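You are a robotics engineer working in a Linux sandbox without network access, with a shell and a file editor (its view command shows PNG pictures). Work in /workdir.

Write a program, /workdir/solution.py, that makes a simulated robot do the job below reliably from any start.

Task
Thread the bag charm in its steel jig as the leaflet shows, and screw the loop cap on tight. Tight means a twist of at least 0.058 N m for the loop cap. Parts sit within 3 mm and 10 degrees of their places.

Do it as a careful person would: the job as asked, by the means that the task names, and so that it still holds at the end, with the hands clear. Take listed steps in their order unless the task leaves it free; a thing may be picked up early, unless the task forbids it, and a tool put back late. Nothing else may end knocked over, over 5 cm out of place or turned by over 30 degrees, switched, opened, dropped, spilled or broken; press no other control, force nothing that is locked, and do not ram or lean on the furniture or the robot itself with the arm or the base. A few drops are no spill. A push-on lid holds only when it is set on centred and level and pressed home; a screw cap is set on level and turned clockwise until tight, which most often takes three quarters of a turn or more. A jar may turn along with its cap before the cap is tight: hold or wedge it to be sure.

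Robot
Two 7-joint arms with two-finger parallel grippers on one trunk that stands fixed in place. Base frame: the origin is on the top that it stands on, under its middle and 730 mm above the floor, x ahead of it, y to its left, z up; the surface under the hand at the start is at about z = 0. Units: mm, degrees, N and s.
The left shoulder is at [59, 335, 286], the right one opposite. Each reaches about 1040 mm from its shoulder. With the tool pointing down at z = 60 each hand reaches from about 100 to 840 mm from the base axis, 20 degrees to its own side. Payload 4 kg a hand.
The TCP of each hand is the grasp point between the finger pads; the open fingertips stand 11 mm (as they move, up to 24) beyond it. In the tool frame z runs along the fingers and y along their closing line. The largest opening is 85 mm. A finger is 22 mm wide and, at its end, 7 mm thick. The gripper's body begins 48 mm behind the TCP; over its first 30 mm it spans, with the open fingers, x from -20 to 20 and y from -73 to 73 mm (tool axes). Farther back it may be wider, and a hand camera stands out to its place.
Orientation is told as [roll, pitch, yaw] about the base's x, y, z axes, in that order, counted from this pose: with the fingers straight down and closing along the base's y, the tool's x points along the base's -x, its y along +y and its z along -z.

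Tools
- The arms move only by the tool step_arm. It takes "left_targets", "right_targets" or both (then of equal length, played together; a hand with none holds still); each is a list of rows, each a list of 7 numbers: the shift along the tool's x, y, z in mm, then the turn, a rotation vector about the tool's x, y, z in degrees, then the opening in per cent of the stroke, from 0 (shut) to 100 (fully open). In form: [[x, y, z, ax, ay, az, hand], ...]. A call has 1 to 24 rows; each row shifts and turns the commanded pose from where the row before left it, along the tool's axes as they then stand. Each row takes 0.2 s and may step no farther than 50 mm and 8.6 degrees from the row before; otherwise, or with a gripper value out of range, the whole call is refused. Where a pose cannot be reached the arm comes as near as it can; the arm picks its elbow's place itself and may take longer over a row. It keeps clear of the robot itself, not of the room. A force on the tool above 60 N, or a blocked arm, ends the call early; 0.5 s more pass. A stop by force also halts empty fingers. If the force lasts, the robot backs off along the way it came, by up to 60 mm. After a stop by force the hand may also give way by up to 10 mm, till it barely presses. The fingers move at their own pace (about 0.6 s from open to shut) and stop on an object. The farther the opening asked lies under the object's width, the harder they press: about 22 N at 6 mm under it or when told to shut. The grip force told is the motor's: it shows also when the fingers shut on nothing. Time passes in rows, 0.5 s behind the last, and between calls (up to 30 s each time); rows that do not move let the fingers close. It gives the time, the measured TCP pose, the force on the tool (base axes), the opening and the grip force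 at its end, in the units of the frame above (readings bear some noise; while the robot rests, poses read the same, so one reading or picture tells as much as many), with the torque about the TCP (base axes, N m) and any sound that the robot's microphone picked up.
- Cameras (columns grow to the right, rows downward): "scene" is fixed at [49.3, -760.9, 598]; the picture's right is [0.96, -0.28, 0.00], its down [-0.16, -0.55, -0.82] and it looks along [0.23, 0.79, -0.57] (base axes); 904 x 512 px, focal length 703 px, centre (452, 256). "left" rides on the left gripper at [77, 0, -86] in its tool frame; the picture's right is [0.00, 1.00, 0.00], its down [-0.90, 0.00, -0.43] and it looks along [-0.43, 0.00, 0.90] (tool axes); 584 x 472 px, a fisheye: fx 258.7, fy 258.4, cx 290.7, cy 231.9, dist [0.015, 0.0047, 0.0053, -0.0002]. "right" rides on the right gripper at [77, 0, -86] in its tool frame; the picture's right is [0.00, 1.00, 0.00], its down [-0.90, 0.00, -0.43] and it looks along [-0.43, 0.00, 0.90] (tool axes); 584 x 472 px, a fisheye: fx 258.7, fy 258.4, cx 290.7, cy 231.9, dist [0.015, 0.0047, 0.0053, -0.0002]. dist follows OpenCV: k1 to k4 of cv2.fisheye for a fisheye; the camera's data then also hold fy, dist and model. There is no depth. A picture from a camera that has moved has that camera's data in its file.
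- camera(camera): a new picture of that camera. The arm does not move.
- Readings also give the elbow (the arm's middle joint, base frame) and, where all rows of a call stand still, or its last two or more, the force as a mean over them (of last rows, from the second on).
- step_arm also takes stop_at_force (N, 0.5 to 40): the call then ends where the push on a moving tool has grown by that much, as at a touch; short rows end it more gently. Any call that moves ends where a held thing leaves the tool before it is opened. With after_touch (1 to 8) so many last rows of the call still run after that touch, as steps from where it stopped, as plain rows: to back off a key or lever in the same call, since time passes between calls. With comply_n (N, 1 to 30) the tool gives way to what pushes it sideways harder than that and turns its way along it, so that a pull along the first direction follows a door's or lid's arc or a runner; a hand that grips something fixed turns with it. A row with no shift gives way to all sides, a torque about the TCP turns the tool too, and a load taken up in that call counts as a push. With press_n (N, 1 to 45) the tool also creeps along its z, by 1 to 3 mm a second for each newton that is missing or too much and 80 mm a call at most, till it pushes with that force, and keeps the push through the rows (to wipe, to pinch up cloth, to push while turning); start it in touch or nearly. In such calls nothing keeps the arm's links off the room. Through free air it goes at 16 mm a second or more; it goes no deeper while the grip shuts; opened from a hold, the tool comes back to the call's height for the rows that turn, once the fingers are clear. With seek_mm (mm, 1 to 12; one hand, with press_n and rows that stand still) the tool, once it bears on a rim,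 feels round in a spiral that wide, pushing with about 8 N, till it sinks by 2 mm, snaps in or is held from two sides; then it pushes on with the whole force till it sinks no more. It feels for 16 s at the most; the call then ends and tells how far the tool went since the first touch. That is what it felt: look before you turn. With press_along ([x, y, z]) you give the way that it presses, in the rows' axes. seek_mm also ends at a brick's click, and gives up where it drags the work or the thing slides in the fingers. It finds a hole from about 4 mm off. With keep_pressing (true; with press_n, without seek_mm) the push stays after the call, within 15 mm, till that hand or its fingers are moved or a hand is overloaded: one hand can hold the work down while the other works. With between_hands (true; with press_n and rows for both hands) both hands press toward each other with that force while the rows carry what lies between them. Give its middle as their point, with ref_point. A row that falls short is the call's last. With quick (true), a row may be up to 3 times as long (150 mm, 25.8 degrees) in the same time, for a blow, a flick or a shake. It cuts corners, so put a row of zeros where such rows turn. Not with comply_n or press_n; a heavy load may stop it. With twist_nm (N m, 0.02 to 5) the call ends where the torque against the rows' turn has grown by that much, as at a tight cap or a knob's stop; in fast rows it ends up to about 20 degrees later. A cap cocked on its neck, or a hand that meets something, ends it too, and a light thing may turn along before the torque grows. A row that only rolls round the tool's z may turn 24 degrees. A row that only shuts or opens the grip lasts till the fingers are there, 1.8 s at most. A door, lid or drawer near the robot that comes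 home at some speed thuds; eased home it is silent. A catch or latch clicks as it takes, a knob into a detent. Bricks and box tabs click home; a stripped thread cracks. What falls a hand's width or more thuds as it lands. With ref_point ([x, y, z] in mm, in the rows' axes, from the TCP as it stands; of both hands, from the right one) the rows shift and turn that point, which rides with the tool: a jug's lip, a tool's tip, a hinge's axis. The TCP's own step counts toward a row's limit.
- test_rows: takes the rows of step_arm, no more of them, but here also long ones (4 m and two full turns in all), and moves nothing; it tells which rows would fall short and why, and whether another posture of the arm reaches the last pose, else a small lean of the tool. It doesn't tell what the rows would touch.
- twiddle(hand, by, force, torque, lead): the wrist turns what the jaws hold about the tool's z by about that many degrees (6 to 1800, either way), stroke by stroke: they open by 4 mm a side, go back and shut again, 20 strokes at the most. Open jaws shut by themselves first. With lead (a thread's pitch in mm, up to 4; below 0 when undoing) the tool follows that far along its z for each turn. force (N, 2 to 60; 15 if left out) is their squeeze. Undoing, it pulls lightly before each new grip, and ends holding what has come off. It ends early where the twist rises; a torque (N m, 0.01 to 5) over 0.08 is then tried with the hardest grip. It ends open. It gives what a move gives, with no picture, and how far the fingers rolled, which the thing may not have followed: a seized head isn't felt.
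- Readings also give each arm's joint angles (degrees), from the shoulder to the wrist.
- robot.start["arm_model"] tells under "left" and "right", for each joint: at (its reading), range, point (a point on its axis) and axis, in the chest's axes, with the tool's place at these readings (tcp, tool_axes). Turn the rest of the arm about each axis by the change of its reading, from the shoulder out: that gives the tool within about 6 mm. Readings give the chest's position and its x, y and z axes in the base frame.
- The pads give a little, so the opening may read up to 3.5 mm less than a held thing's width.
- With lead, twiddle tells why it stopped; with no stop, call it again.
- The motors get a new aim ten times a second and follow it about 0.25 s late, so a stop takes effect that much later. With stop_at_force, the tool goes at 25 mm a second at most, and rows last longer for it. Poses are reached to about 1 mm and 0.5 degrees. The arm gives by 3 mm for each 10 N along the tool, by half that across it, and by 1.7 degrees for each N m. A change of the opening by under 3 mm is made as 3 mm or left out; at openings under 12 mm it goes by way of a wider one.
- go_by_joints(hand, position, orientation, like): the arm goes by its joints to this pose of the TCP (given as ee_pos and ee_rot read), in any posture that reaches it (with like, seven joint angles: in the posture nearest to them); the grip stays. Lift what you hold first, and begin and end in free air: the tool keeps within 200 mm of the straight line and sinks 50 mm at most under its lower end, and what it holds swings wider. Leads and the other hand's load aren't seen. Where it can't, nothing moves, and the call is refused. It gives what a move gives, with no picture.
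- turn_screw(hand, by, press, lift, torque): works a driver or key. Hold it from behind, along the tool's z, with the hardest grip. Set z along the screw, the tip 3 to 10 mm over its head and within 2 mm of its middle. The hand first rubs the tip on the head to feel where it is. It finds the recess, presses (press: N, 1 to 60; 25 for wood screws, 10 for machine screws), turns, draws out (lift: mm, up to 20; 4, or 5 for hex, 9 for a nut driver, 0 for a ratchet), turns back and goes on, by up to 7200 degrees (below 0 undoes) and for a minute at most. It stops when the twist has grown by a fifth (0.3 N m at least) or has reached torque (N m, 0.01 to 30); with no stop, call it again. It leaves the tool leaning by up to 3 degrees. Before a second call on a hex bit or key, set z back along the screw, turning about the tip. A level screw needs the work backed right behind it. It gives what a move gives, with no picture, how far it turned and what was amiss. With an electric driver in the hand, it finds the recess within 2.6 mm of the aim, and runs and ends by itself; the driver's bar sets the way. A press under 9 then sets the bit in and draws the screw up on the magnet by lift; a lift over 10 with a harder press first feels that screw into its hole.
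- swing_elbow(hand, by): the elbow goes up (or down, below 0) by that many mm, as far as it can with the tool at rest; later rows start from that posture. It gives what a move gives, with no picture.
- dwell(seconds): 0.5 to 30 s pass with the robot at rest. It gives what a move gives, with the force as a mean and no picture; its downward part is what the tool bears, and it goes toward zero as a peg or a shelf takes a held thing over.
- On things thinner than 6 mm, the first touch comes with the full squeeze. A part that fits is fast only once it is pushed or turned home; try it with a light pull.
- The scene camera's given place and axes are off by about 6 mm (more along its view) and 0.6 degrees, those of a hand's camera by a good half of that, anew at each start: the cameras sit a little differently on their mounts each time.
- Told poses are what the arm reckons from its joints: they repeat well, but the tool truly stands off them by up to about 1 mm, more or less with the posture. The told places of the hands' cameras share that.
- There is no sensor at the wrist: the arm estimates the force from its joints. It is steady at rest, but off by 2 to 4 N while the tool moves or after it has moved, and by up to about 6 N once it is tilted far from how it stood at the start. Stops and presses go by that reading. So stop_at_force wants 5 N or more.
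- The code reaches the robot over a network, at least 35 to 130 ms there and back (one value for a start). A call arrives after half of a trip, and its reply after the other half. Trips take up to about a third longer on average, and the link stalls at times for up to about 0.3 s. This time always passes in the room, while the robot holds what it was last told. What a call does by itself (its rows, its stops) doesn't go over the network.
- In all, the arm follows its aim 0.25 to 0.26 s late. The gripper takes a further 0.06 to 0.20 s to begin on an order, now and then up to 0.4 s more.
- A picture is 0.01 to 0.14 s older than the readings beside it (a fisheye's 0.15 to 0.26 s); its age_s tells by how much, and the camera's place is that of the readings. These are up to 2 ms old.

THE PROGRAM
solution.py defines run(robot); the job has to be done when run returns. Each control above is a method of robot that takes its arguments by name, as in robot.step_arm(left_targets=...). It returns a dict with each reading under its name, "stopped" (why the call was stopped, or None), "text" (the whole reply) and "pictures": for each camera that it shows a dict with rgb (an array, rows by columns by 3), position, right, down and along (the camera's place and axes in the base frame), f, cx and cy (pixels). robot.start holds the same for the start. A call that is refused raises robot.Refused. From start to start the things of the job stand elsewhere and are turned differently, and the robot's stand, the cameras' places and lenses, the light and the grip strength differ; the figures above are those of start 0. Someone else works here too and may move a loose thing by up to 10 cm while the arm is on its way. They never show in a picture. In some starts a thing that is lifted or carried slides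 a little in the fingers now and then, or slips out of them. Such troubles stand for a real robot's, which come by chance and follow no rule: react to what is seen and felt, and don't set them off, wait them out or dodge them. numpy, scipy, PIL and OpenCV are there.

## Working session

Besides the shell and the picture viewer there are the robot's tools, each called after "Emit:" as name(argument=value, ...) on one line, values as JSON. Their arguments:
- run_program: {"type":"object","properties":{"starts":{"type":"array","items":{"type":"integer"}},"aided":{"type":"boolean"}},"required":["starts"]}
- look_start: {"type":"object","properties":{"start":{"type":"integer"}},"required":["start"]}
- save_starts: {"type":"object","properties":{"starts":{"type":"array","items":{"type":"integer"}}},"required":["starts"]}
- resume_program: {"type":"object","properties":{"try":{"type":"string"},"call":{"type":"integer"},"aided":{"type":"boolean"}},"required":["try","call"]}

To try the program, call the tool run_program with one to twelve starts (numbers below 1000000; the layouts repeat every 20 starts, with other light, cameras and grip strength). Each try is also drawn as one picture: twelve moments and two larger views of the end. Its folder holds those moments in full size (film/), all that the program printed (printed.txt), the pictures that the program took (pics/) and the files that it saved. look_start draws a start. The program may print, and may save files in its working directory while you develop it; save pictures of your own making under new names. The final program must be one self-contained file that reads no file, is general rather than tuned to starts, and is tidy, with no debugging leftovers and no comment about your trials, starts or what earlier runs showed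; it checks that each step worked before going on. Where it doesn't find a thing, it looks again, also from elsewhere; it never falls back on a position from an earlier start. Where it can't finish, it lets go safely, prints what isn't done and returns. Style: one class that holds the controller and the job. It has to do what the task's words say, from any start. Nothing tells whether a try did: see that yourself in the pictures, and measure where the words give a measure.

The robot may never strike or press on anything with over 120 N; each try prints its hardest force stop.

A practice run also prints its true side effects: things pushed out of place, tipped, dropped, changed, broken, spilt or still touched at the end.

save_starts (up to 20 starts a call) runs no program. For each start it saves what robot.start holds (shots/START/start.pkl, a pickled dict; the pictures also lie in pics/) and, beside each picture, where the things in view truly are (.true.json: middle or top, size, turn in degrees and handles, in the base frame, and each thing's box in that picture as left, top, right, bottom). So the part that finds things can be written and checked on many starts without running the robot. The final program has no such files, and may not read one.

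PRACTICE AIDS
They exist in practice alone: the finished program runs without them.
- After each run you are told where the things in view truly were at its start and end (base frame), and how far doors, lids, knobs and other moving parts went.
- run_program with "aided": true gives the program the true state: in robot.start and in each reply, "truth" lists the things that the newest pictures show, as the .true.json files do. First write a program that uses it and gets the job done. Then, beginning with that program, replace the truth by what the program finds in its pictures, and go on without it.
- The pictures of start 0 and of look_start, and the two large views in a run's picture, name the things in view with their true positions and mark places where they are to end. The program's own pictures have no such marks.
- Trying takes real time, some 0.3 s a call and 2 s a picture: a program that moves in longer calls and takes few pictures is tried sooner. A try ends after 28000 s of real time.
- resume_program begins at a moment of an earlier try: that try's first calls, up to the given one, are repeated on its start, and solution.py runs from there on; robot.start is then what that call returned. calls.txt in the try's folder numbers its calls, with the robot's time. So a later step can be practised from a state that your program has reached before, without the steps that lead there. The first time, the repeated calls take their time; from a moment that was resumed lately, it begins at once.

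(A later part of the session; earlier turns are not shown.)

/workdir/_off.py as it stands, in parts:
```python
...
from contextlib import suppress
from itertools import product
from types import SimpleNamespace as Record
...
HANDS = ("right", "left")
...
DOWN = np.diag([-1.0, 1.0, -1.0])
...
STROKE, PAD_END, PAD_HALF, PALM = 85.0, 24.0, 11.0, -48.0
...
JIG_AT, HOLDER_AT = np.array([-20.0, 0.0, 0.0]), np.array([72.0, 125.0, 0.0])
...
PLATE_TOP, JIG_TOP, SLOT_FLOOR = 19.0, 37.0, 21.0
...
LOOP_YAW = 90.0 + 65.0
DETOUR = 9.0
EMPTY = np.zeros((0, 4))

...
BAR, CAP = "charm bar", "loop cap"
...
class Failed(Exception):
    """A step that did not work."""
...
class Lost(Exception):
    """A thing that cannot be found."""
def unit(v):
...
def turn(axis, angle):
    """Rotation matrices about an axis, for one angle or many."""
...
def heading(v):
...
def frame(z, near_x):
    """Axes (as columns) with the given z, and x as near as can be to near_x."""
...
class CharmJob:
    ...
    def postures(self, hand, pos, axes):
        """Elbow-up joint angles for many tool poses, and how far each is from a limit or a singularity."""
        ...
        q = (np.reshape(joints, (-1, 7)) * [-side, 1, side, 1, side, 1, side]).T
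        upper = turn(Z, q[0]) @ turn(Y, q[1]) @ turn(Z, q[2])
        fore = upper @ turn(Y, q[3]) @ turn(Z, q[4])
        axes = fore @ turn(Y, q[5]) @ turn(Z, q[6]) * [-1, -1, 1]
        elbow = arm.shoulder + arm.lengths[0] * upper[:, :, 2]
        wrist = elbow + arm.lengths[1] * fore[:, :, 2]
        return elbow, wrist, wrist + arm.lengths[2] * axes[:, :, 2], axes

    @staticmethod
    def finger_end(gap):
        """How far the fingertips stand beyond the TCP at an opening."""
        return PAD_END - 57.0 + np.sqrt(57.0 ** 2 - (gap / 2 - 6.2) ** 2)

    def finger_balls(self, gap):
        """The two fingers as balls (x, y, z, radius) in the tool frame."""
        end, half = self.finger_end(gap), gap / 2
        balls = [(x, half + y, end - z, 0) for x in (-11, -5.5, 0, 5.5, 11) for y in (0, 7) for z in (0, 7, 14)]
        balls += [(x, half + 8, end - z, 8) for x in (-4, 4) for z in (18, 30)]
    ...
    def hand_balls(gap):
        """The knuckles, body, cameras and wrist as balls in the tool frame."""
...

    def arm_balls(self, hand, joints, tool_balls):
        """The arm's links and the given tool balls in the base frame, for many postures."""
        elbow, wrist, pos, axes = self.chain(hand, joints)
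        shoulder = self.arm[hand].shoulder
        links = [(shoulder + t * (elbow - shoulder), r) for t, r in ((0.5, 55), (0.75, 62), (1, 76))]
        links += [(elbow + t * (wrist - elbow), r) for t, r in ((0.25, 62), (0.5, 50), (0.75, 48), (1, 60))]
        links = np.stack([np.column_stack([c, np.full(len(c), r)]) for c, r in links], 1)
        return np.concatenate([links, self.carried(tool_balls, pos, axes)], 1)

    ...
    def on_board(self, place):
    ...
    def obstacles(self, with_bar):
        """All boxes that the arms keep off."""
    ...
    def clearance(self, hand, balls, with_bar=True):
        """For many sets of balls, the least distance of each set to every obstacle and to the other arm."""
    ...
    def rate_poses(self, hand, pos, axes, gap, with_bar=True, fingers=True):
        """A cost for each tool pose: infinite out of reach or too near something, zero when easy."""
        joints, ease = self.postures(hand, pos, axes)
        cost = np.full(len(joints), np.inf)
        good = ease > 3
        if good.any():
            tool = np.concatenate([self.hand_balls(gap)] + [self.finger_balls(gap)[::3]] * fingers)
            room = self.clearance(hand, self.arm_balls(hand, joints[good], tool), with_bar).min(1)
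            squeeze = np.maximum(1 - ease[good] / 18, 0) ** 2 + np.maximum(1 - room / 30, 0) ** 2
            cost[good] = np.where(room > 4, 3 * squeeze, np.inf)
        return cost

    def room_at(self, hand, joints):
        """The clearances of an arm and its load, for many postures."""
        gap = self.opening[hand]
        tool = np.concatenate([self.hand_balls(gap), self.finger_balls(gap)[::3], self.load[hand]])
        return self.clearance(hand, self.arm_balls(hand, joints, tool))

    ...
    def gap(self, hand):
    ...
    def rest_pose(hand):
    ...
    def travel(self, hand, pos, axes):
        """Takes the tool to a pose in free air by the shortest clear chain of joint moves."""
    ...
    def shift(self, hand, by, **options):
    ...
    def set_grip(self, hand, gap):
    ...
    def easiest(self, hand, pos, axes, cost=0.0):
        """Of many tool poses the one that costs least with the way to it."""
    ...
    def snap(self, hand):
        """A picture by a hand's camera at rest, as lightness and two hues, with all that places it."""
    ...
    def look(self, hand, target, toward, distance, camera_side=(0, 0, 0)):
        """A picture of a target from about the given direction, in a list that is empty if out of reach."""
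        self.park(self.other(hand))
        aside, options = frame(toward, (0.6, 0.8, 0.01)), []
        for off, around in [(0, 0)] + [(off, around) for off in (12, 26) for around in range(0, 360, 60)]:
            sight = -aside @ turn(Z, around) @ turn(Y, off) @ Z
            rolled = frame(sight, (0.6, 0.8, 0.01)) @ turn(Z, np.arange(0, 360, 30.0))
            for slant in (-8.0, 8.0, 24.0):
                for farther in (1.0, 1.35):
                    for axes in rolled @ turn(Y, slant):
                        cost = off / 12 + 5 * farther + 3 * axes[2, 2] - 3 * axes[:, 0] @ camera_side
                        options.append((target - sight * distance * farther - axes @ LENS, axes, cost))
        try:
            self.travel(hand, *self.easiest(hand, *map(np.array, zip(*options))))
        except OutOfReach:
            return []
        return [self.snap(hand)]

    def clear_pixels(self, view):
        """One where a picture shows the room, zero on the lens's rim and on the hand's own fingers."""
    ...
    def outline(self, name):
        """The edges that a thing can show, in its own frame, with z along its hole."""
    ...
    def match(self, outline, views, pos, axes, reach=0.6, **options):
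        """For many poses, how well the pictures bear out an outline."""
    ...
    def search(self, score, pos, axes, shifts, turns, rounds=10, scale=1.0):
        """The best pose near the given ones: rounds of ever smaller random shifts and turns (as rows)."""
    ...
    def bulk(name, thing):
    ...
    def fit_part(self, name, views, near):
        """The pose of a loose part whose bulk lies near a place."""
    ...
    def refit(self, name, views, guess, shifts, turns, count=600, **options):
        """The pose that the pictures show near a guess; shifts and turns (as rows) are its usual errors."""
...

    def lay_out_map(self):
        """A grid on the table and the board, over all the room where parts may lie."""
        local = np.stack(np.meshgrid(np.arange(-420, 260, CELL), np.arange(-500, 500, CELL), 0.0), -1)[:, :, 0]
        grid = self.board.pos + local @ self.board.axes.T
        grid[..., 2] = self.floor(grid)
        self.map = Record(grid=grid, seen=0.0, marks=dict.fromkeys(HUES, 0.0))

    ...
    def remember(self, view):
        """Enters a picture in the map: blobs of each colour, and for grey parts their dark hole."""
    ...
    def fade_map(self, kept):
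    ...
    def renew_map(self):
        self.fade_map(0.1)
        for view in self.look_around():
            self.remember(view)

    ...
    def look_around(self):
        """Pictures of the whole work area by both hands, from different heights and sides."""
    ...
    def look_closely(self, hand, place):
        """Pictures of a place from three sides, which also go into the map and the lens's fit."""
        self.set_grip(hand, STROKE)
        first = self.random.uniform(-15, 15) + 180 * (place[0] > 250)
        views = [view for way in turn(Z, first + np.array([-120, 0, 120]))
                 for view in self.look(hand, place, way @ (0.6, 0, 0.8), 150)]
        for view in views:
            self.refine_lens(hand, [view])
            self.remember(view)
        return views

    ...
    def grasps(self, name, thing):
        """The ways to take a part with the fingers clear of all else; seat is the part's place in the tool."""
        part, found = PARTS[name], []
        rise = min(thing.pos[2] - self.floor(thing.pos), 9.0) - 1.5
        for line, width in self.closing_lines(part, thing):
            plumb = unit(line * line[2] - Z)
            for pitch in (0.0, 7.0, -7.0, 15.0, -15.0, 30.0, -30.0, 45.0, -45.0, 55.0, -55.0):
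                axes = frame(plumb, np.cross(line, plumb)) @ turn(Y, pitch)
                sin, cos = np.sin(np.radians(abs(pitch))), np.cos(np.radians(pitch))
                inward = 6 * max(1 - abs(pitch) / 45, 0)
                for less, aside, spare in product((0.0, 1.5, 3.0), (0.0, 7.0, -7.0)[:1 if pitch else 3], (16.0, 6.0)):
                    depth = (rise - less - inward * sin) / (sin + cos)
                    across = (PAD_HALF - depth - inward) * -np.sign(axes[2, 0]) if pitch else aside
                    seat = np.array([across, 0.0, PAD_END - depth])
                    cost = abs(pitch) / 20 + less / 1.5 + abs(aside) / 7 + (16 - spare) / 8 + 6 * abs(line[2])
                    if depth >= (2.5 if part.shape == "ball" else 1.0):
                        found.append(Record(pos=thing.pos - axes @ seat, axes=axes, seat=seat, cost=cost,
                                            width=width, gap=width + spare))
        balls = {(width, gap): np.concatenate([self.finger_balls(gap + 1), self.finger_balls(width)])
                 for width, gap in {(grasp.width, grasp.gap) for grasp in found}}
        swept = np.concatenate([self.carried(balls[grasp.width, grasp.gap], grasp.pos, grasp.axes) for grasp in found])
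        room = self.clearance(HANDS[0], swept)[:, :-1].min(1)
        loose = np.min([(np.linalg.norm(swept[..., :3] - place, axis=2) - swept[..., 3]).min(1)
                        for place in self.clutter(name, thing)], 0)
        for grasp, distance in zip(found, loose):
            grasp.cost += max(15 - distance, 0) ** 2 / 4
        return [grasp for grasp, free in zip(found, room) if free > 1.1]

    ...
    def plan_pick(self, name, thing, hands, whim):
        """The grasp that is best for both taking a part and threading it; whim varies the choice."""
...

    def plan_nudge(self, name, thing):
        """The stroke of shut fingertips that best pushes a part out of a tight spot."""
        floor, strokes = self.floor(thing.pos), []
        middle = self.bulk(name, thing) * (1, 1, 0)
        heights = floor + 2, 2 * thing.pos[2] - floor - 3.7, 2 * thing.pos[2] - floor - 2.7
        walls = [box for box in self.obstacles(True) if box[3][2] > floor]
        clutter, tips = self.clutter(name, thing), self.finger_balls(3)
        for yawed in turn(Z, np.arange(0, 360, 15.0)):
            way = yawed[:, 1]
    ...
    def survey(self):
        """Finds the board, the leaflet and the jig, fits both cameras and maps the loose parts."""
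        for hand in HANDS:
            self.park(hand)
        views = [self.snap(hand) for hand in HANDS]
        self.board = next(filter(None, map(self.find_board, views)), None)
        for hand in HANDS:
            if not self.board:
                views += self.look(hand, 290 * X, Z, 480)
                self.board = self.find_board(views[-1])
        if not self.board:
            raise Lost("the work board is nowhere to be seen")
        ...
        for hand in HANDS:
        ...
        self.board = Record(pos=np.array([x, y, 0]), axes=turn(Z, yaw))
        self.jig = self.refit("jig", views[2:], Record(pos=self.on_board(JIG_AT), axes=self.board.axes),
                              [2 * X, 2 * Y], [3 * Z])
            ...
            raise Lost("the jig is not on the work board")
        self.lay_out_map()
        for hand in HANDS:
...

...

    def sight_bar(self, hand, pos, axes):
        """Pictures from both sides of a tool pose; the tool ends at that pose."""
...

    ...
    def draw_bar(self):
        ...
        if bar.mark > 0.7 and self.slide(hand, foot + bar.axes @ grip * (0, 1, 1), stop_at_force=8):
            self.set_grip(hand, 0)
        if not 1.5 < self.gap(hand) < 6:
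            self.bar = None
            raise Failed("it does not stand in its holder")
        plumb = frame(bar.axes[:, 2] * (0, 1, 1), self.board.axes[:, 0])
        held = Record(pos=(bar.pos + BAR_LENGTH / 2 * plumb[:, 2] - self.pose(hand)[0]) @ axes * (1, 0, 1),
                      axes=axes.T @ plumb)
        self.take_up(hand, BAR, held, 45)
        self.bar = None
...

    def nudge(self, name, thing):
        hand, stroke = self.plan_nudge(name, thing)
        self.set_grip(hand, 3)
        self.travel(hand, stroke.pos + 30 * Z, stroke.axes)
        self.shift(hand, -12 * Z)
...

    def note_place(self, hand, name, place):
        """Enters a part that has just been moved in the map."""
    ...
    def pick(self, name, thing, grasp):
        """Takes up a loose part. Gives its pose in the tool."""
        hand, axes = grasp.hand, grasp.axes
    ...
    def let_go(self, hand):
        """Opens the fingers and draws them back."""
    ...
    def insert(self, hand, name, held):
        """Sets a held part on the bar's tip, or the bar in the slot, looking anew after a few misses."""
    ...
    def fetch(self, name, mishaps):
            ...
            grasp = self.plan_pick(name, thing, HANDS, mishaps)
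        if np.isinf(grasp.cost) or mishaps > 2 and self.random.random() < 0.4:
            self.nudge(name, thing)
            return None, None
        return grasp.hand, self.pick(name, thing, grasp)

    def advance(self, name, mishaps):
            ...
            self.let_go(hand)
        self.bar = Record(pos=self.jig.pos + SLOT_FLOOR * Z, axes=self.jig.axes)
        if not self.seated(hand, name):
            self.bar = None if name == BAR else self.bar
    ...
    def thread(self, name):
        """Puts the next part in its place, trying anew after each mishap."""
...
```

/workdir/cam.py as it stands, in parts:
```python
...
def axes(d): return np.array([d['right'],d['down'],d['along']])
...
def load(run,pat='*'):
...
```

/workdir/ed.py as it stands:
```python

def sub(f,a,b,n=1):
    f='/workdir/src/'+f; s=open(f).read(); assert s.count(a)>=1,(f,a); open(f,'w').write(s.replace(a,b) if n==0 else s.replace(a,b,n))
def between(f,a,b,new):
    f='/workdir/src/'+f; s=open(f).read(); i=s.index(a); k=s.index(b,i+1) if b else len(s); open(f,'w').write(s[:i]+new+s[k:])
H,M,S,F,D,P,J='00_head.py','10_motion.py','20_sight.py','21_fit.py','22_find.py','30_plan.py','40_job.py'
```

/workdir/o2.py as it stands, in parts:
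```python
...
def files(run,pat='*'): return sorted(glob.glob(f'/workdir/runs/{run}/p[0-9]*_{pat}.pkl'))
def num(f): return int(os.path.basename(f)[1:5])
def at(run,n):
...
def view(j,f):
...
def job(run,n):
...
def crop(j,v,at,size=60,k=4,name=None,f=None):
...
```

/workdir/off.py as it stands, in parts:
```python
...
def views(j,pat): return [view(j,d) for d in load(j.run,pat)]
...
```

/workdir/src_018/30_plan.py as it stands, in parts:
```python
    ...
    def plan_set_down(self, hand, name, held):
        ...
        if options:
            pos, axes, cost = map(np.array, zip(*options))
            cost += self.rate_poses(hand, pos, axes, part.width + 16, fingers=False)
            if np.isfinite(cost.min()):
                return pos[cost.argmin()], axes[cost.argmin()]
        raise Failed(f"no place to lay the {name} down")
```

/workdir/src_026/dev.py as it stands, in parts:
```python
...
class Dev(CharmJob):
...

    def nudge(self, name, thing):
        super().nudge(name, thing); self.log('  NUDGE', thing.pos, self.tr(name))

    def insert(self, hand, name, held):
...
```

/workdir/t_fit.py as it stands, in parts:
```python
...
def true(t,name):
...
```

```bash
cd /workdir && python3 - <<'E'
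from ed import *
sub(S,'''        try:
            self.travel(hand, *self.easiest(hand, *map(np.array, zip(*options))))
        except OutOfReach:
            return []
        return [self.snap(hand)]
''','''        pos, axes, cost = map(np.array, zip(*options))
        any_opening = np.concatenate([self.tool_balls(gap) for gap in np.linspace(0, STROKE, 4)])
        cost[self.clearance(hand, self.carried(any_opening, pos, axes)).min(1) < 6] = np.inf
        try:
            self.travel(hand, *self.easiest(hand, pos, axes, cost))
        except OutOfReach:
            return []
        if self.opening[hand] < STROKE:
            self.set_grip(hand, STROKE)
        return [self.snap(hand)]
''')
sub(M,'''    @staticmethod
    def carried(''','''    def tool_balls(self, gap):
        return np.concatenate([self.hand_balls(gap), self.finger_balls(gap)[::3]])

    @staticmethod
    def carried(''')
sub(M,'''            tool = np.concatenate([self.hand_balls(gap)] + [self.finger_balls(gap)[::3]] * fingers)
''','''            tool = self.tool_balls(gap) if fingers else self.hand_balls(gap)
''')
sub(M,'''        gap = self.opening[hand]
        tool = np.concatenate([self.hand_balls(gap), self.finger_balls(gap)[::3], self.load[hand]])
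''','''        tool = np.concatenate([self.tool_balls(self.opening[hand]), self.load[hand]])
''')
sub(M,'def arm_balls(self, hand, joints, tool_balls):','def arm_balls(self, hand, joints, tool):')
sub(M,'self.carried(tool_balls, pos, axes)], 1)','self.carried(tool, pos, axes)], 1)')
sub(D,'''        self.set_grip(hand, STROKE)
        first =''','''        first =''')
sub(J,'''        self.set_grip(hand, STROKE)
        self.remember(self.snap(hand))
''','''        for view in self.look(hand, place, Z, 180):
            self.remember(view)
''')
E
cat > jw.py <<'E'
from o2 import *
import time
rng=np.random.default_rng(1)
for run in sorted(os.path.basename(d) for d in glob.glob('runs/026_*')):
    fs=files(run,'look_around')[:8]; j=job(run,num(files(run,'sight_bar')[0])); vs=[view(j,f) for f in fs]; true=j.jig
    for k in range(2):
        g=Record(pos=true.pos+turn(Z,rng.uniform(0,360))@X*rng.uniform(60,100),axes=true.axes@turn(Z,rng.uniform(-25,25))); t=time.time()
        loc=j.refit('jig',vs,g,[2*X,2*Y],[3*Z])
        n=20000; o=j.outline('jig')
        pos=g.pos+j.random.uniform(-105,105,(n,3))*(1,1,0); axes=g.axes@turn(Z,j.random.uniform(-35,35,n))
        f=j.search(lambda p,a,r:j.match(o,vs,p,a,r),pos,axes,np.array([X,Y]),np.array([1.5*Z]),scale=3)
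        print(run,'true %.2f local %.2f wide %.2f'%(true.mark,loc.mark,f.mark),f.pos-true.pos,'%.1f'%(heading(f.axes[:,0])-heading(true.axes[:,0])),'%.1fs'%(time.time()-t))
E
python3 jw.py
```

```text
026_start20 true 1.24 local -0.13 wide 1.39 [-0.    0.06  0.  ] -0.1 5.0s
026_start20 true 1.24 local 0.05 wide 1.39 [-0.04  0.08  0.  ] -0.1 4.9s
026_start22 true 1.42 local -0.13 wide 1.56 [-0.    0.05  0.  ] 0.1 5.1s
026_start22 true 1.42 local 0.04 wide 1.56 [0.03 0.02 0.  ] 0.1 5.2s
026_start23 true 1.25 local -0.09 wide 1.40 [-0.   -0.03  0.  ] 0.0 5.3s
026_start23 true 1.25 local 0.12 wide 1.40 [0.01 0.07 0.  ] -0.0 5.0s
026_start26 true 1.43 local -0.12 wide 1.57 [-0.04 -0.01  0.  ] 0.1 5.0s
026_start26 true 1.43 local -0.03 wide 1.58 [-0.01 -0.03  0.  ] -0.0 5.4s
026_start28 true 1.41 local -0.13 wide 1.58 [-0.01  0.09  0.  ] -0.1 7.1s
026_start28 true 1.41 local -0.05 wide 1.58 [0.02 0.03 0.  ] 0.0 5.1s
026_start29 true 1.44 local 0.18 wide 1.59 [0.01 0.13 0.  ] -0.1 4.9s
026_start29 true 1.44 local -0.09 wide 1.59 [0.04 0.09 0.  ] -0.0 4.8s
026_start31 true 1.54 local 0.11 wide 1.69 [0.01 0.03 0.  ] -0.0 4.9s
026_start31 true 1.54 local 0.05 wide 1.69 [0.05 0.05 0.  ] 0.1 5.1s
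026_start32 true 1.52 local 0.05 wide 1.66 [ 0.02 -0.16  0.  ] -0.0 6.0s
026_start32 true 1.52 local -0.08 wide 1.66 [-0.01 -0.1   0.  ] -0.1 8.1s
026_start33 true 1.53 local 0.02 wide 1.67 [ 0.05 -0.08  0.  ] -0.0 7.4s
026_start33 true 1.53 local -0.07 wide 1.67 [-0.01 -0.1   0.  ] 0.0 5.7s
026_start37 true 1.43 local -0.07 wide 1.58 [ 0.08 -0.14  0.  ] -0.0 5.1s
026_start37 true 1.43 local 0.00 wide 1.58 [ 0.1  -0.07  0.  ] -0.1 5.1s
```

```bash
cd /workdir && python3 - <<'E'
from ed import *
sub(D,'''    def lay_out_map(self):''','''    def find_jig(self, views, guess):
        """Finds the jig near a guess, or else wherever it may have been moved, and with it the bar that it holds."""
        found = self.refit("jig", views, guess, [2 * X, 2 * Y], [3 * Z])
        if found.mark < 0.8:
            found = self.search(partial(self.match, self.outline("jig"), views),
                                guess.pos + self.random.uniform(-105, 105, (20000, 3)) * (1, 1, 0),
                                guess.axes @ turn(Z, self.random.uniform(-35, 35, 20000)),
                                np.array([X, Y]), np.array([1.5 * Z]), scale=3)
        if found.mark < 0.7:
            raise Lost("the jig does not stand on the work board")
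        self.jig = found
        if BAR in self.done:
            self.bar = self.bar_in_jig()

    def lay_out_map(self):''')
sub(D,'''        self.fade_map(0.1)
        for view in self.look_around():
''','''        views = self.look_around()
        self.find_jig(views, self.jig)
        self.fade_map(0.1)
        for view in views:
''')
sub(H,'from itertools import product','from functools import partial\nfrom itertools import product')
between(J,'        self.jig = self.refit("jig", views[2:]','        self.lay_out_map()','''        self.find_jig(views[2:], Record(pos=self.on_board(JIG_AT), axes=self.board.axes))
''')
sub(J,'''    def sight_bar(''','''    def bar_in_jig(self):
        return Record(pos=self.jig.pos + SLOT_FLOOR * Z, axes=self.jig.axes)

    def sight_bar(''')
sub(J,'''        self.bar = Record(pos=self.jig.pos + SLOT_FLOOR * Z, axes=self.jig.axes)
''','''        self.bar = self.bar_in_jig()
''')
E
cat > jw.py <<'E'
from o2 import *
import time
for run in sorted(os.path.basename(d) for d in glob.glob('runs/02[246]_*')):
    al=files(run); sets=[]; cur=[]
    for f in al:
        if 'look_around' in f: cur.append(f)
        elif cur: sets.append(cur); cur=[]
    out=[]
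    for fs in sets[1:4]:
        fs=fs[:8]; j=job(run,num(fs[0])); vs=[view(j,f) for f in fs]; true=j.jig
        try: j.find_jig(vs,true); out.append('%.2f %.1f'%(j.jig.mark,np.linalg.norm(j.jig.pos-true.pos)))
        except Lost: out.append('LOST')
    if out: print(run,out)
E
python3 jw.py
```

```text
022_start10 ['1.34 0.4', '1.34 0.4', '1.33 0.5']
022_start14 ['1.41 0.4']
022_start16 ['1.53 0.6']
022_start17 ['1.22 0.9']
022_start5 ['1.36 0.1']
026_start23 ['1.21 0.5']
026_start26 ['LOST', 'LOST', 'LOST']
026_start28 ['1.37 1.3', '1.39 1.1', '1.37 1.2']
026_start31 ['1.50 1.0']
026_start32 ['1.48 0.3']
026_start33 ['1.46 1.1']
026_start37 ['1.11 14.3', '1.59 33.5', '1.58 33.3']
```

```bash
cd /workdir && python3 - <<'E'
from ed import *
between(P,'    def plan_nudge(',None,'''    def room_beside(self, points, floor):
        """How far points are from all that stands higher than a floor."""
        stands = [high[2] > floor for *_, high in self.obstacles(True)] + [True, True, False]
        balls = np.insert(np.reshape(points, (-1, 1, 3)), 3, 0, axis=2)
        return self.clearance(HANDS[0], balls)[:, stands].min(1)

    def plan_nudge(self, name, thing):
        """The stroke of shut fingertips that best pushes a part out of a tight spot."""
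        floor, middle = self.floor(thing.pos), self.bulk(name, thing) * (1, 1, 0)
        top, tips = 2 * thing.pos[2] - floor, self.finger_balls(3)
        leans, cants, rolls, heights = np.transpose(list(product(
            (0, 20, -12, -25), (0, 28, -28), (0, 180), (floor + 2, top - 3.7, top - 2.7))))
        clutter, strokes = self.clutter(name, thing), [Record(cost=np.inf)]
        for yawed in turn(Z, np.arange(0, 360, 15.0)):
            way = yawed[:, 1]
            path = middle + np.outer(np.linspace(0, 28, 8), way) + (floor + 4) * Z
            *room, overhead = self.room_beside([*path, path[-1] + 80 * Z], floor)
            if min(room) < min(room[0] - 0.5, 12):
                continue
            cost = max(26 - cdist(np.vstack([path, path - 22 * way]), clutter).min(), 0)
            cost += 6 * (self.floor(path[-1] + 12 * way) != floor) - min(room[-1], 30) / 3 - min(overhead, 110) / 10
            cost += abs(leans) / 15 + abs(cants) / 5 + (heights - floor) / 6
            axes = yawed @ turn(X, -leans) @ turn(Y, cants) @ turn(Z, rolls) @ DOWN
            ends = heights + abs(axes[:, 2, :2]) @ (PAD_HALF, 8.5)
            starts = middle - 24 * way + np.outer(ends, Z) - PAD_END * axes[:, :, 2]
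            swept = self.carried(tips, starts, axes)[..., None, :3] + np.outer(np.linspace(0, 38, 8), way)
            cost[(self.room_beside(swept, floor).reshape(len(axes), -1).min(1) < 0.7) | (ends > top + 1)] = np.inf
            for hand in HANDS:
                total = cost + np.max([self.rate_poses(hand, starts + by, axes, 3, fingers=False)
                                       for by in (0, 38 * way, 30 * Z)], axis=0)
                best = total.argmin()
                strokes.append(Record(hand=hand, pos=starts[best], axes=axes[best], way=38 * way, cost=total[best]))
        stroke = min(strokes, key=lambda stroke: stroke.cost)
        if np.isinf(stroke.cost):
            raise Failed("there is no room for the fingers")
        return stroke
''')
sub(J,'''        hand, stroke = self.plan_nudge(name, thing)
''','''        stroke = self.plan_nudge(name, thing)
        hand = stroke.hand
''')
E
cat > nz.py <<'E'
from o2 import *
import time
run='026_start28'; j=job(run,411)
for h in HANDS:
    p,a=j.rest_pose(h); j.state[h+'_joint angles']=j.postures(h,p,a)[0][0]; j.state[h+'_ee_pos']=p
pos=np.array([74.1,-276,7]); 
v=[view(j,at(run,n)) for n in (404,407,411)]; th=j.fit_part(CAP,v,pos); print(th.pos,th.axes[:,2])
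for h in HANDS:
    p,a=j.rest_pose(h); j.state[h+'_joint angles']=j.postures(h,p,a)[0][0]; j.state[h+'_ee_pos']=p
j.fade_map(0)
for i in range(5):
    g=j.plan_pick(CAP,th,HANDS,0); print('pick',g.cost)
    if np.isfinite(g.cost): break
    t=time.time(); s=j.plan_nudge(CAP,th); print(s.hand,s.pos,s.axes[:,2],s.way,s.cost,time.time()-t); th.pos=th.pos+0.75*s.way
E
python3 nz.py
```

```text
[  74.17 -276.05    7.  ] [-0.36  0.93 -0.  ]
pick infTraceback (most recent call last):
  File "/workdir/nz.py", line 14, in <module>
    t=time.time(); s=j.plan_nudge(CAP,th); print(s.hand,s.pos,s.axes[:,2],s.way,s.cost,time.time()-t); th.pos=th.pos+0.75*s.way
                     ~~~~~~~~~~~~^^^^^^^^
  File "/workdir/_off.py", line 1058, in plan_nudge
    raise Failed("there is no room for the fingers")
_off.Failed: there is no room for the fingers
```

```bash
cd /workdir && cat >> nz.py <<'E'
E
python3 - <<'E'
exec(open('nz.py').read().split('for i in range(5)')[0])
print(j.arm['left'].range, j.arm['left'].lengths)
G=j.grasps(CAP,th); print(len(G))
seen=set()
for g in G:
    k=tuple(g.axes[:,2].round(1))+tuple(g.axes[:,0].round(1))
    if k in seen: continue
    seen.add(k); s=''
    for h in HANDS:
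        q,e=j.postures(h,g.pos,g.axes); B=j.arm_balls(h,q,j.hand_balls(30)); c=j.clearance(h,B)[0]
        cb=[j.clearance(h,B[:,i:i+1]).min() for i in range(B.shape[1])]
        s+=' | %s ease %.0f room %.0f ob %d ball %d %s'%(h[0],e[0],c.min(),c.argmin()-len(c),np.argmin(cb)-7,q[0].round())
    if g.axes[2,2]>-0.9: print(g.axes[:,2].round(1),g.axes[2,0].round(1),s)
E
```

```text
[  74.17 -276.05    7.  ] [-0.36  0.93 -0.  ]
[[-175.  175.]
 [-126.  126.]
 [-175.  175.]
 [   2.  145.]
 [-175.  175.]
 [-117.  117.]
 [-175.  175.]] [420.89 314.38 309.5 ]
0
```

```bash
cd /workdir && python3 - <<'E'
exec(open('nz.py').read().split('for i in range(5)')[0])
line=unit(np.cross(th.axes[:,2],Z))
for sgn in (1,-1):
  for pitch in (0,10,15,20,30,45,55,-10,-15,-20,-30,-45,-55):
    axes=frame(-Z,np.cross(sgn*line,-Z))@turn(Y,float(pitch))
    if axes[1,2]>0: continue
    pos=th.pos-axes[:,2]*21+2*Z; s=''
    for h in HANDS:
        q,e=j.postures(h,pos,axes); B=j.arm_balls(h,q,j.hand_balls(30)); c=j.clearance(h,B)[0]
        cb=[j.clearance(h,B[:,i:i+1]).min() for i in range(B.shape[1])]
        s+=' | %s ease %.0f room %.0f ob %d ball %d %s'%(h[0],e[0],c.min(),c.argmin()-len(c),np.argmin(cb)-7,q[0].round())
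    print(pitch,axes[:,2].round(1),s)
E
```

```text
[  74.17 -276.05    7.  ] [-0.36  0.93 -0.  ]
0 [ 0.  0. -1.]  | r ease -35 room -40 ob -3 ball 15 [ 75.  46.   0. 180.   0. -46.  36.] | l ease 7 room -61 ob -3 ball 16 [ 89.  56.   0.  69.   0.  55. 160.]
-10 [ 0.1 -0.2 -1. ]  | r ease -27 room -38 ob -3 ball 20 [ 93.  44.   0. 172.  -7. -26.  24.] | l ease 11 room -38 ob -3 ball 20 [ 91.  51.   0.  83.   6.  37. 154.]
-15 [ 0.1 -0.2 -1. ]  | r ease -20 room -30 ob -3 ball 20 [ 97.  38.   0. 165. -22. -10.  35.] | l ease 14 room -30 ob -3 ball 20 [ 92.  49.   0.  89.  12.  28. 147.]
-20 [ 0.1 -0.3 -0.9]  | r ease -15 room -20 ob -3 ball 20 [ 99.  38.   0. 160.  62.   4. -51.] | l ease 14 room -20 ob -3 ball 20 [ 93.  48.   0.  95.  23.  20. 135.]
-30 [ 0.2 -0.5 -0.9]  | r ease -6 room -1 ob -3 ball 5 [102.  41.   0. 151.  14.  19.  -6.] | l ease 7 room -1 ob -3 ball 5 [ 96.  47.   0. 105.  88.  13.  69.]
-45 [ 0.3 -0.7 -0.7]  | r ease 7 room -22 ob -25 ball -1 [104.  50.   0. 138.   8.  37.  -2.] | l ease 17 room -22 ob -25 ball -1 [100.  51.   0. 117. 140.  35.  11.]
-55 [ 0.3 -0.8 -0.6]  | r ease 15 room -57 ob -25 ball -1 [105.  58.   0. 129.   6.  48.  -1.] | l ease -2 room -57 ob -25 ball -1 [ 103.   57.    0.  121.  -35.  -54. -179.]
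0 [ 0.  0. -1.]  | r ease -35 room -56 ob -3 ball 4 [  75.   46.    0.  180.    0.  -46. -144.] | l ease 23 room -61 ob -3 ball 16 [ 89.  56.   0.  69.   0.  55. -20.]
10 [ 0.1 -0.2 -1. ]  | r ease -27 room -64 ob -3 ball 4 [  93.   44.    0.  172.   -7.  -26. -156.] | l ease 22 room -64 ob -3 ball 4 [ 91.  51.   0.  83.   6.  37. -26.]
15 [ 0.1 -0.2 -1. ]  | r ease -20 room -50 ob -3 ball 4 [  97.   38.    0.  165.  -22.  -10. -145.] | l ease 22 room -50 ob -3 ball 4 [ 92.  49.   0.  89.  12.  28. -33.]
20 [ 0.1 -0.3 -0.9]  | r ease -15 room -42 ob -3 ball 18 [ 99.  38.   0. 160.  62.   4. 129.] | l ease 14 room -42 ob -3 ball 18 [ 93.  48.   0.  95.  23.  20. -45.]
30 [ 0.2 -0.5 -0.9]  | r ease -6 room -29 ob -3 ball 18 [102.  41.   0. 151.  14.  19. 174.] | l ease 7 room -29 ob -3 ball 18 [  96.   47.    0.  105.   88.   13. -111.]
45 [ 0.3 -0.7 -0.7]  | r ease -2 room -22 ob -25 ball -1 [104.  50.   0. 138.   8.  37. 178.] | l ease 3 room -22 ob -25 ball -1 [ 100.   51.    0.  117.  140.   35. -169.]
55 [ 0.3 -0.8 -0.6]  | r ease -2 room -57 ob -25 ball -1 [105.  58.   0. 129.   6.  48. 179.] | l ease 16 room -57 ob -25 ball -1 [103.  57.   0. 121. -35. -54.   1.]
```

```bash
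cd /workdir && python3 - <<'E'
from ed import *
sub(P,'(0, 28, -28)','(0, 40, -40)')
E
python3 nz.py
```

```text
[  74.17 -276.05    7.  ] [-0.36  0.93 -0.  ]
pick infTraceback (most recent call last):
  File "/workdir/nz.py", line 14, in <module>
    t=time.time(); s=j.plan_nudge(CAP,th); print(s.hand,s.pos,s.axes[:,2],s.way,s.cost,time.time()-t); th.pos=th.pos+0.75*s.way
                     ~~~~~~~~~~~~^^^^^^^^
  File "/workdir/_off.py", line 1058, in plan_nudge
    raise Failed("there is no room for the fingers")
_off.Failed: there is no room for the fingers
```

```bash
cd /workdir && python3 - <<'E'
exec(open('nz.py').read().split('for i in range(5)')[0])
self=j; name=CAP; thing=th
floor, middle = self.floor(thing.pos), self.bulk(name, thing) * (1, 1, 0)
top, tips = 2 * thing.pos[2] - floor, self.finger_balls(3)
leans, cants, rolls, heights = np.transpose(list(product((0, 20,35, -12, -25,-35), (0,20,-20,25,-25,30,-30,35,-35,40,-40,50,-50), (0, 180), (floor + 2,))))
for yaw in np.arange(0, 360, 15.0):
    yawed=turn(Z,yaw); way = yawed[:, 1]
    path = middle + np.outer(np.linspace(0, 28, 8), way) + (floor + 4) * Z
    *room, overhead = self.room_beside([*path, path[-1] + 80 * Z], floor)
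    if min(room) < min(room[0] - 0.5, 12): continue
    axes = yawed @ turn(X, -leans) @ turn(Y, cants) @ turn(Z, rolls) @ DOWN
    ends = heights + abs(axes[:, 2, :2]) @ (PAD_HALF, 8.5)
    starts = middle - 24 * way + np.outer(ends, Z) - PAD_END * axes[:, :, 2]
    swept = self.carried(tips, starts, axes)[..., None, :3] + np.outer(np.linspace(0, 38, 8), way)
    r=self.room_beside(swept, floor).reshape(len(axes), -1).min(1)
    if r.max()<0.7: continue
    for h in HANDS:
        E=[];C=[]
        for by in (0, 38 * way, 30 * Z):
            q,e=j.postures(h,starts+by,axes); E.append(e); C.append(j.clearance(h,j.arm_balls(h,q,j.hand_balls(3))).min(1))
        E=np.min(E,0);C=np.min(C,0); m=np.minimum(E,C)-100*(r<0.7); b=m.argmax()
        print(yaw,h,leans[b],cants[b],rolls[b],'ease %.0f room %.0f tips %.1f'%(E[b],C[b],r[b]))
E
```

```text
[  74.17 -276.05    7.  ] [-0.36  0.93 -0.  ]
75.0 right -25.0 50.0 0.0 ease 13 room 14 tips 1.4
75.0 left -25.0 50.0 0.0 ease 19 room 14 tips 1.4
255.0 right 20.0 -50.0 180.0 ease 10 room 16 tips 1.4
255.0 left 0.0 -50.0 180.0 ease 21 room 23 tips 1.4
```

```bash
cd /workdir && python3 - <<'E'
from ed import *
sub(P,'(0, 40, -40)','(0, 50, -50)')
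E
python3 nz.py; python3 mk_exp.py 026_start28 399 <<'E'
def exp(j,robot):
    j.note_place('right',CAP,np.array([74,-276,7.]))
    j.thread(CAP)
E
```

```text
[  74.17 -276.05    7.  ] [-0.36  0.93 -0.  ]
pick inf
left [  54.67 -249.28   25.85] [-0.2  -0.74 -0.64] [36.71 -9.84  0.  ] 4.533492412604651 0.9714062213897705
pick inf
left [ 128.55 -292.22   25.85] [-0.66 -0.38 -0.64] [-19.    32.91   0.  ] -1.7780318948793967 1.0480873584747314
pick 10.190335443389593
```

Emit:
resume_program(try="026_start28", call=399, aided=true)

```text
start 28: the program ran to its end; ended at 2680 s after 596 calls; force stops 0; side effects: none; picture: runs/027_start28/film.png
truly, at the start (base frame, mm): charm bar middle [278.0, 166.0, 72.0], turned -90.0 degrees; wooden bead middle [101.0, 51.0, 17.0], turned -49.0 degrees; aluminium cube middle [145.0, 246.0, 7.0], turned 135.0 degrees; copper cube middle [34.0, 92.0, 7.0], turned -156.0 degrees; brass cube middle [161.0, -215.0, 7.0], turned 44.0 degrees; pink bead middle [196.0, 257.0, 5.0], turned -108.0 degrees; teal bead middle [125.0, 159.0, 17.0], turned 103.0 degrees; loop cap middle [64.0, -173.0, 7.0], turned -19.0 degrees; leaflet middle [453.0, 49.0, 133.0], turned -83.0 degrees; beading jig middle [186.0, 41.0, 23.0], turned -90.0 degrees; black work board middle [206.0, 41.0, 12.0], turned -90.0 degrees; white bead middle [206.0, -114.0, 14.0], turned -90.0 degrees; purple bead middle [144.0, -54.0, 17.0], turned -90.0 degrees
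truly, at the end (base frame, mm): charm bar middle [186.0, 41.0, 84.0], turned -90.0 degrees; wooden bead middle [186.0, 42.0, 65.0], turned -71.0 degrees; aluminium cube middle [186.0, 41.0, 80.0], turned -179.0 degrees; copper cube middle [185.0, 41.0, 94.0], turned -90.0 degrees; brass cube middle [187.0, 41.0, 108.0], turned 90.0 degrees; pink bead middle [186.0, 41.0, 120.0], turned 143.0 degrees; teal bead middle [186.0, 42.0, 132.0], turned 87.0 degrees; loop cap middle [91.0, -279.0, 7.0], turned -39.0 degrees; beading jig middle [186.0, 41.0, 23.0], turned -90.0 degrees; black work board middle [206.0, 41.0, 12.0], turned -90.0 degrees; purple bead middle [144.0, -54.0, 17.0], turned -90.0 degrees; leaflet middle [459.0, 42.0, 133.0], turned -84.0 degrees; white bead middle [206.0, -114.0, 14.0], turned -90.0 degrees
```

```bash
cd /workdir && grep -v -E '  (fit brass|shows|bar tip)' runs/027_start28/log.txt | cut -c1-200 | head -40
```

```text
405 924 == loop cap
415 948   fit loop cap [408, 411, 415] [  74.3 -276.4    7. ] m 1.16 tilt 90 yaw -161 err [ 0.3  0.2 -0. ] T yaw -161 tilt 90
415 948   plan inf 0.3s
417 961   plan inf 0.2s
429 989   NUDGE [  74.3 -276.4    7. ] (array([  91., -279.,    7.]), 'T yaw -39 tilt 90')
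442 1027   fit loop cap [435, 438, 442] [  87.6 -283.     7.2] m 1.18 tilt 84 yaw 131 err [0.3 0.6 0.8] T yaw -39 tilt 90
442 1027   plan inf 0.2s
443 1034   plan inf 0.2s
loop cap: there is no room for the fingers
480 1139   fit loop cap [473, 476, 480] [  87.7 -283.3    7. ] m 1.33 tilt 86 yaw -44 err [0.4 0.4 0.4] T yaw -39 tilt 90
480 1139   plan inf 0.2s
481 1147   plan inf 0.2s
loop cap: there is no room for the fingers
519 1254   fit loop cap [512, 515, 519] [  87.5 -283.3    7. ] m 1.20 tilt 86 yaw 135 err [0.2 0.3 0.4] T yaw -39 tilt 90
519 1254   plan inf 0.2s
520 1262   plan inf 0.2s
loop cap: there is no room for the fingers
558 1370   fit loop cap [551, 554, 558] [  87.8 -283.8    7. ] m 1.29 tilt 88 yaw -43 err [ 0.7 -0.2  0.2] T yaw -39 tilt 90
558 1370   plan inf 0.2s
559 1377   plan inf 0.3s
loop cap: there is no room for the fingers
597 1485   fit loop cap [590, 593, 597] [  87.4 -283.1    7. ] m 1.26 tilt 86 yaw 134 err [0.1 0.6 0.4] T yaw -39 tilt 90
597 1485   plan inf 0.2s
598 1493   plan inf 0.2s
loop cap: there is no room for the fingers
632 1590   fit loop cap [628, 632] [  87.4 -283.6    7. ] m 1.80 tilt 89 yaw -41 err [ 0.2 -0.   0.1] T yaw -39 tilt 90
632 1590   plan inf 0.2s
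633 1597   plan inf 0.2s
loop cap: there is no room for the fingers
669 1697   fit loop cap [663, 666, 669] [  87.2 -283.5    7. ] m 1.46 tilt 87 yaw 134 err [ 0.2 -0.1  0.3] T yaw -39 tilt 90
669 1697   plan inf 0.2s
671 1709   plan inf 0.2s
loop cap: there is no room for the fingers
708 1816   fit loop cap [701, 704, 708] [  87.7 -283.3    7. ] m 1.20 tilt 86 yaw -45 err [0.4 0.4 0.4] T yaw -39 tilt 90
708 1816   plan inf 0.2s
709 1824   plan inf 0.3s
loop cap: there is no room for the fingers
743 1926   fit loop cap [739, 743] [  87.6 -283.6    7. ] m 1.77 tilt 87 yaw -42 err [0.2 0.1 0.3] T yaw -39 tilt 90
743 1926   plan inf 0.2s
744 1933   plan inf 0.3s
```

```bash
cd /workdir && python3 - <<'E'
from o2 import *
run='027_start28'
j=job(run,632); vs=[view(j,at(run,n)) for n in (438,442,628,632)]
im=np.hstack([crop(j,v,[87.5,-283.4,7],110,4) for v in vs]); cv2.imwrite('/tmp/a.png',im)
E
```

```text
(no output)
```

View /tmp/a.png

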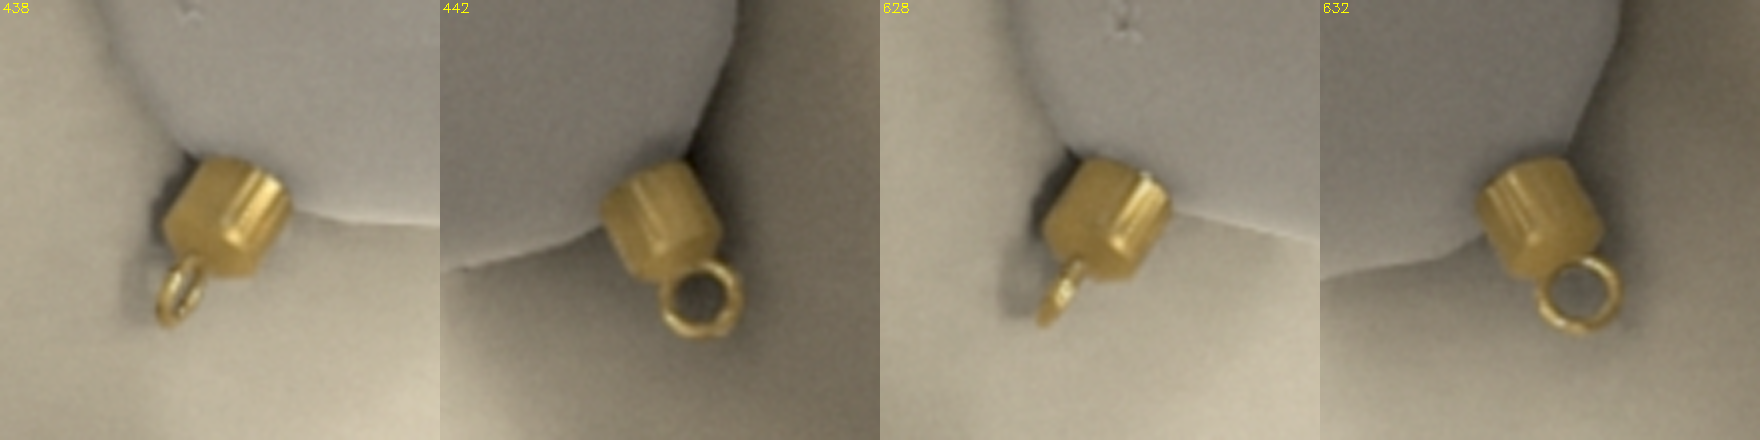

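```bash
cd /workdir && python3 - <<'E'
from ed import *
between(P,'                inward = 6 * max(1 - abs(pitch) / 45, 0)','        balls = {(width, gap)','''                for less, aside, spare in product((0.0, 1.5, 3.0), (0.0, 7.0, 4.0 if pitch else -7.0), (16.0, 6.0)):
                    inward = 6 * max(1 - abs(pitch) / 45, 0) + aside
                    depth = (rise - less - inward * sin) / (sin + cos)
                    across = (PAD_HALF - depth - inward) * -np.sign(axes[2, 0]) if pitch else aside
                    seat = np.array([across, 0.0, PAD_END - depth])
                    cost = abs(pitch) / 20 + less / 1.5 + abs(aside) / 7 + (16 - spare) / 8 + 6 * abs(line[2])
                    if depth < (2.5 if part.shape == "ball" else 1.0) or pitch and aside:
                        cost += SHAKY + 3 * (8 - depth)
                    if depth > -1:
                        found.append(Record(pos=thing.pos - axes @ seat, axes=axes, seat=seat, cost=cost,
                                            width=width, gap=width + spare))
''')
sub(H,'DETOUR = 9.0\n','DETOUR, SHAKY = 9.0, 200.0\n')
sub(P,'''        stroke = min(strokes, key=lambda stroke: stroke.cost)
        if np.isinf(stroke.cost):
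            raise Failed("there is no room for the fingers")
        return stroke
''','''        return min(strokes, key=lambda stroke: stroke.cost)
''')
sub(J,'''    def nudge(self, name, thing):
        stroke = self.plan_nudge(name, thing)
''','''    def nudge(self, name, thing, stroke):
''')
sub(J,'''        if np.isinf(grasp.cost) or mishaps > 2 and self.random.random() < 0.4:
            self.nudge(name, thing)
            return None, None
''','''        if grasp.cost > SHAKY or mishaps > 2 and self.random.random() < 0.4:
            stroke = self.plan_nudge(name, thing)
            if np.isfinite(stroke.cost):
                self.nudge(name, thing, stroke)
                return None, None
        if np.isinf(grasp.cost):
            raise Failed("there is no room for the fingers")
''')
sub('dev.py','''    def nudge(self, name, thing):
        super().nudge(name, thing);''','''    def nudge(self, name, thing, stroke):
        super().nudge(name, thing, stroke);''')
E
python3 - <<'E'
from o2 import *
import time
for run,ns,pos in (('026_start28',(404,407,411),[74.1,-276,7]),('027_start28',(435,438,442),[87.6,-283,7])):
    j=job(run,ns[-1]); v=[view(j,at(run,n)) for n in ns]; th=j.fit_part(CAP,v,np.array(pos)); print(th.pos,th.axes[:,2])
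    for h in HANDS:
        p,a=j.rest_pose(h); j.state[h+'_joint angles']=j.postures(h,p,a)[0][0]; j.state[h+'_ee_pos']=p
    j.fade_map(0); t=time.time()
    print(len(j.grasps(CAP,th)), j.plan_pick(CAP,th,HANDS,0),time.time()-t)
E
```

```text
[  74.17 -276.05    7.  ] [-0.36  0.93 -0.  ]
0 namespace(cost=inf) 0.7487399578094482
[  87.59 -283.14    7.04] [0.62 0.78 0.11]
0 namespace(cost=inf) 0.577561616897583
```

```bash
cd /workdir && python3 - <<'E'
from ed import *
sub(P,'(0.0, 7.0, 4.0 if pitch else -7.0)','(0.0, 7.0, 12.0 if pitch else -7.0)')
sub(P,'if depth > -1:','if depth > -4:')
sub(J,'''        self.set_grip(hand, 0)
        if not -3.5 < self.gap(hand) - grasp.width < 2:''','''        self.set_grip(hand, 0)
        if grasp.cost > SHAKY:
            way = -40 * axes[:, 2] * (1, 1, 0)
            self.shift(hand, way + Z, step=3)
            self.let_go(hand)
            self.note_place(hand, name, self.bulk(name, seen) + way)
            return None
        if not -3.5 < self.gap(hand) - grasp.width < 2:''')
sub(J,'"""Takes up a loose part. Gives its pose in the tool."""','"""Takes up a loose part and gives its pose in the tool; with a shaky grasp, only drags it into the open."""')
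E
python3 - <<'E'
from o2 import *
import time
for run,ns,pos in (('026_start28',(404,407,411),[74.1,-276,7]),('027_start28',(435,438,442),[87.6,-283,7])):
    j=job(run,ns[-1]); v=[view(j,at(run,n)) for n in ns]; th=j.fit_part(CAP,v,np.array(pos)); print(th.pos,th.axes[:,2])
    for h in HANDS:
        p,a=j.rest_pose(h); j.state[h+'_joint angles']=j.postures(h,p,a)[0][0]; j.state[h+'_ee_pos']=p
    j.fade_map(0); t=time.time()
    print(len(j.grasps(CAP,th)), j.plan_pick(CAP,th,HANDS,0),time.time()-t)
E
```

```text
[  74.17 -276.05    7.  ] [-0.36  0.93 -0.  ]
0 namespace(cost=inf) 0.7666034698486328
[  87.59 -283.14    7.04] [0.62 0.78 0.11]
4 namespace(cost=inf) 0.6147186756134033
```

```bash
cd /workdir && python3 - <<'E'
from o2 import *
import time
for run,ns,pos in (('026_start28',(404,407,411),[74.1,-276,7]),('027_start28',(435,438,442),[87.6,-283,7])):
    j=job(run,ns[-1]); v=[view(j,at(run,n)) for n in ns]; th=j.fit_part(CAP,v,np.array(pos)); print(th.pos,th.axes[:,2],j.arm['right'].shoulder, v[0].d['last']['chest position'])
    for h in HANDS:
        p,a=j.rest_pose(h); j.state[h+'_joint angles']=j.postures(h,p,a)[0][0]; j.state[h+'_ee_pos']=p
    j.fade_map(0); t=time.time()
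    print(j.room_beside([th.pos],0))
    for g in j.grasps(CAP,th):
        s=''
        for h in HANDS:
            q,e=j.postures(h,g.pos,g.axes); B=j.arm_balls(h,q,j.hand_balls(30)); c=j.clearance(h,B)[0]
            cb=[j.clearance(h,B[:,i:i+1]).min() for i in range(B.shape[1])]
            s+=' | %s ease %.0f room %.0f ob %d ball %d %s'%(h[0],e[0],c.min(),c.argmin()-len(c),np.argmin(cb)-7,q[0].round())
        print(g.seat,g.axes[:,2].round(1),g.axes[2,0].round(1),s)
E
```

```text
[  74.17 -276.05    7.  ] [-0.36  0.93 -0.  ] [  60.  -330.1  285.7] [-0.2, 0.0, 285.9]
[5.87]
[  87.59 -283.14    7.04] [0.62 0.78 0.11] [  60.  -330.1  285.7] [-0.2, 0.0, 285.9]
[4.47]
[-9.17  0.   20.9 ] [-0.1 -0.1 -1. ] -0.1  | r ease -28 room -43 ob -3 ball 20 [ 56.  47.   0. 173.   1. -33.  -5.] | l ease 22 room -43 ob -3 ball 20 [  84.   53.    0.   77.   -7.   45. -131.]
[-9.17  0.   20.9 ] [-0.1 -0.1 -1. ] -0.1  | r ease -28 room -43 ob -3 ball 20 [ 56.  47.   0. 173.   1. -33.  -5.] | l ease 22 room -43 ob -3 ball 20 [  84.   53.    0.   77.   -7.   45. -131.]
[ 9.17  0.   20.9 ] [-0.1 -0.1 -1. ] 0.1  | r ease -28 room -66 ob -3 ball 18 [ 56.  47.   0. 173.   1. -33. 175.] | l ease 25 room -66 ob -3 ball 18 [84. 53.  0. 77. -7. 45. 49.]
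[ 9.17  0.   20.9 ] [-0.1 -0.1 -1. ] 0.1  | r ease -28 room -66 ob -3 ball 18 [ 56.  47.   0. 173.   1. -33. 175.] | l ease 25 room -66 ob -3 ball 18 [84. 53.  0. 77. -7. 45. 49.]
```

```bash
cd /workdir && python3 - <<'E'
from ed import *
sub(P,'(0.0, 7.0, 12.0 if pitch else -7.0)','(0.0, 7.0, 15.0 if pitch else -7.0)')
sub(P,'if depth > -4:','if depth > -6:')
E
python3 - <<'E'
from o2 import *
import time
for run,ns,pos in (('026_start28',(404,407,411),[74.1,-276,7]),('027_start28',(435,438,442),[87.6,-283,7])):
    j=job(run,ns[-1]); v=[view(j,at(run,n)) for n in ns]; th=j.fit_part(CAP,v,np.array(pos)); print(th.pos,th.axes[:,2])
    for h in HANDS:
        p,a=j.rest_pose(h); j.state[h+'_joint angles']=j.postures(h,p,a)[0][0]; j.state[h+'_ee_pos']=p
    j.fade_map(0); t=time.time()
    print(len(j.grasps(CAP,th)), j.plan_pick(CAP,th,HANDS,0),time.time()-t)
E
python3 mk_exp.py 026_start28 399 <<'E'
def exp(j,robot):
    j.note_place('right',CAP,np.array([74,-276,7.]))
    j.thread(CAP)
E
```

```text
[  74.17 -276.05    7.  ] [-0.36  0.93 -0.  ]
0 namespace(cost=inf) 0.762911319732666
[  87.59 -283.14    7.04] [0.62 0.78 0.11]
24 namespace(pos=array([ 101.99, -265.01,   24.28]), axes=array([[-0.36, -0.78, -0.51],
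       [-0.45,  0.62, -0.64],
       [ 0.82, -0.  , -0.57]]), seat=array([-0.85,  0.  , 28.85]), cost=np.float64(246.90145369156397), width=14.0, gap=30.0, hand='left') 0.6134903430938721
```

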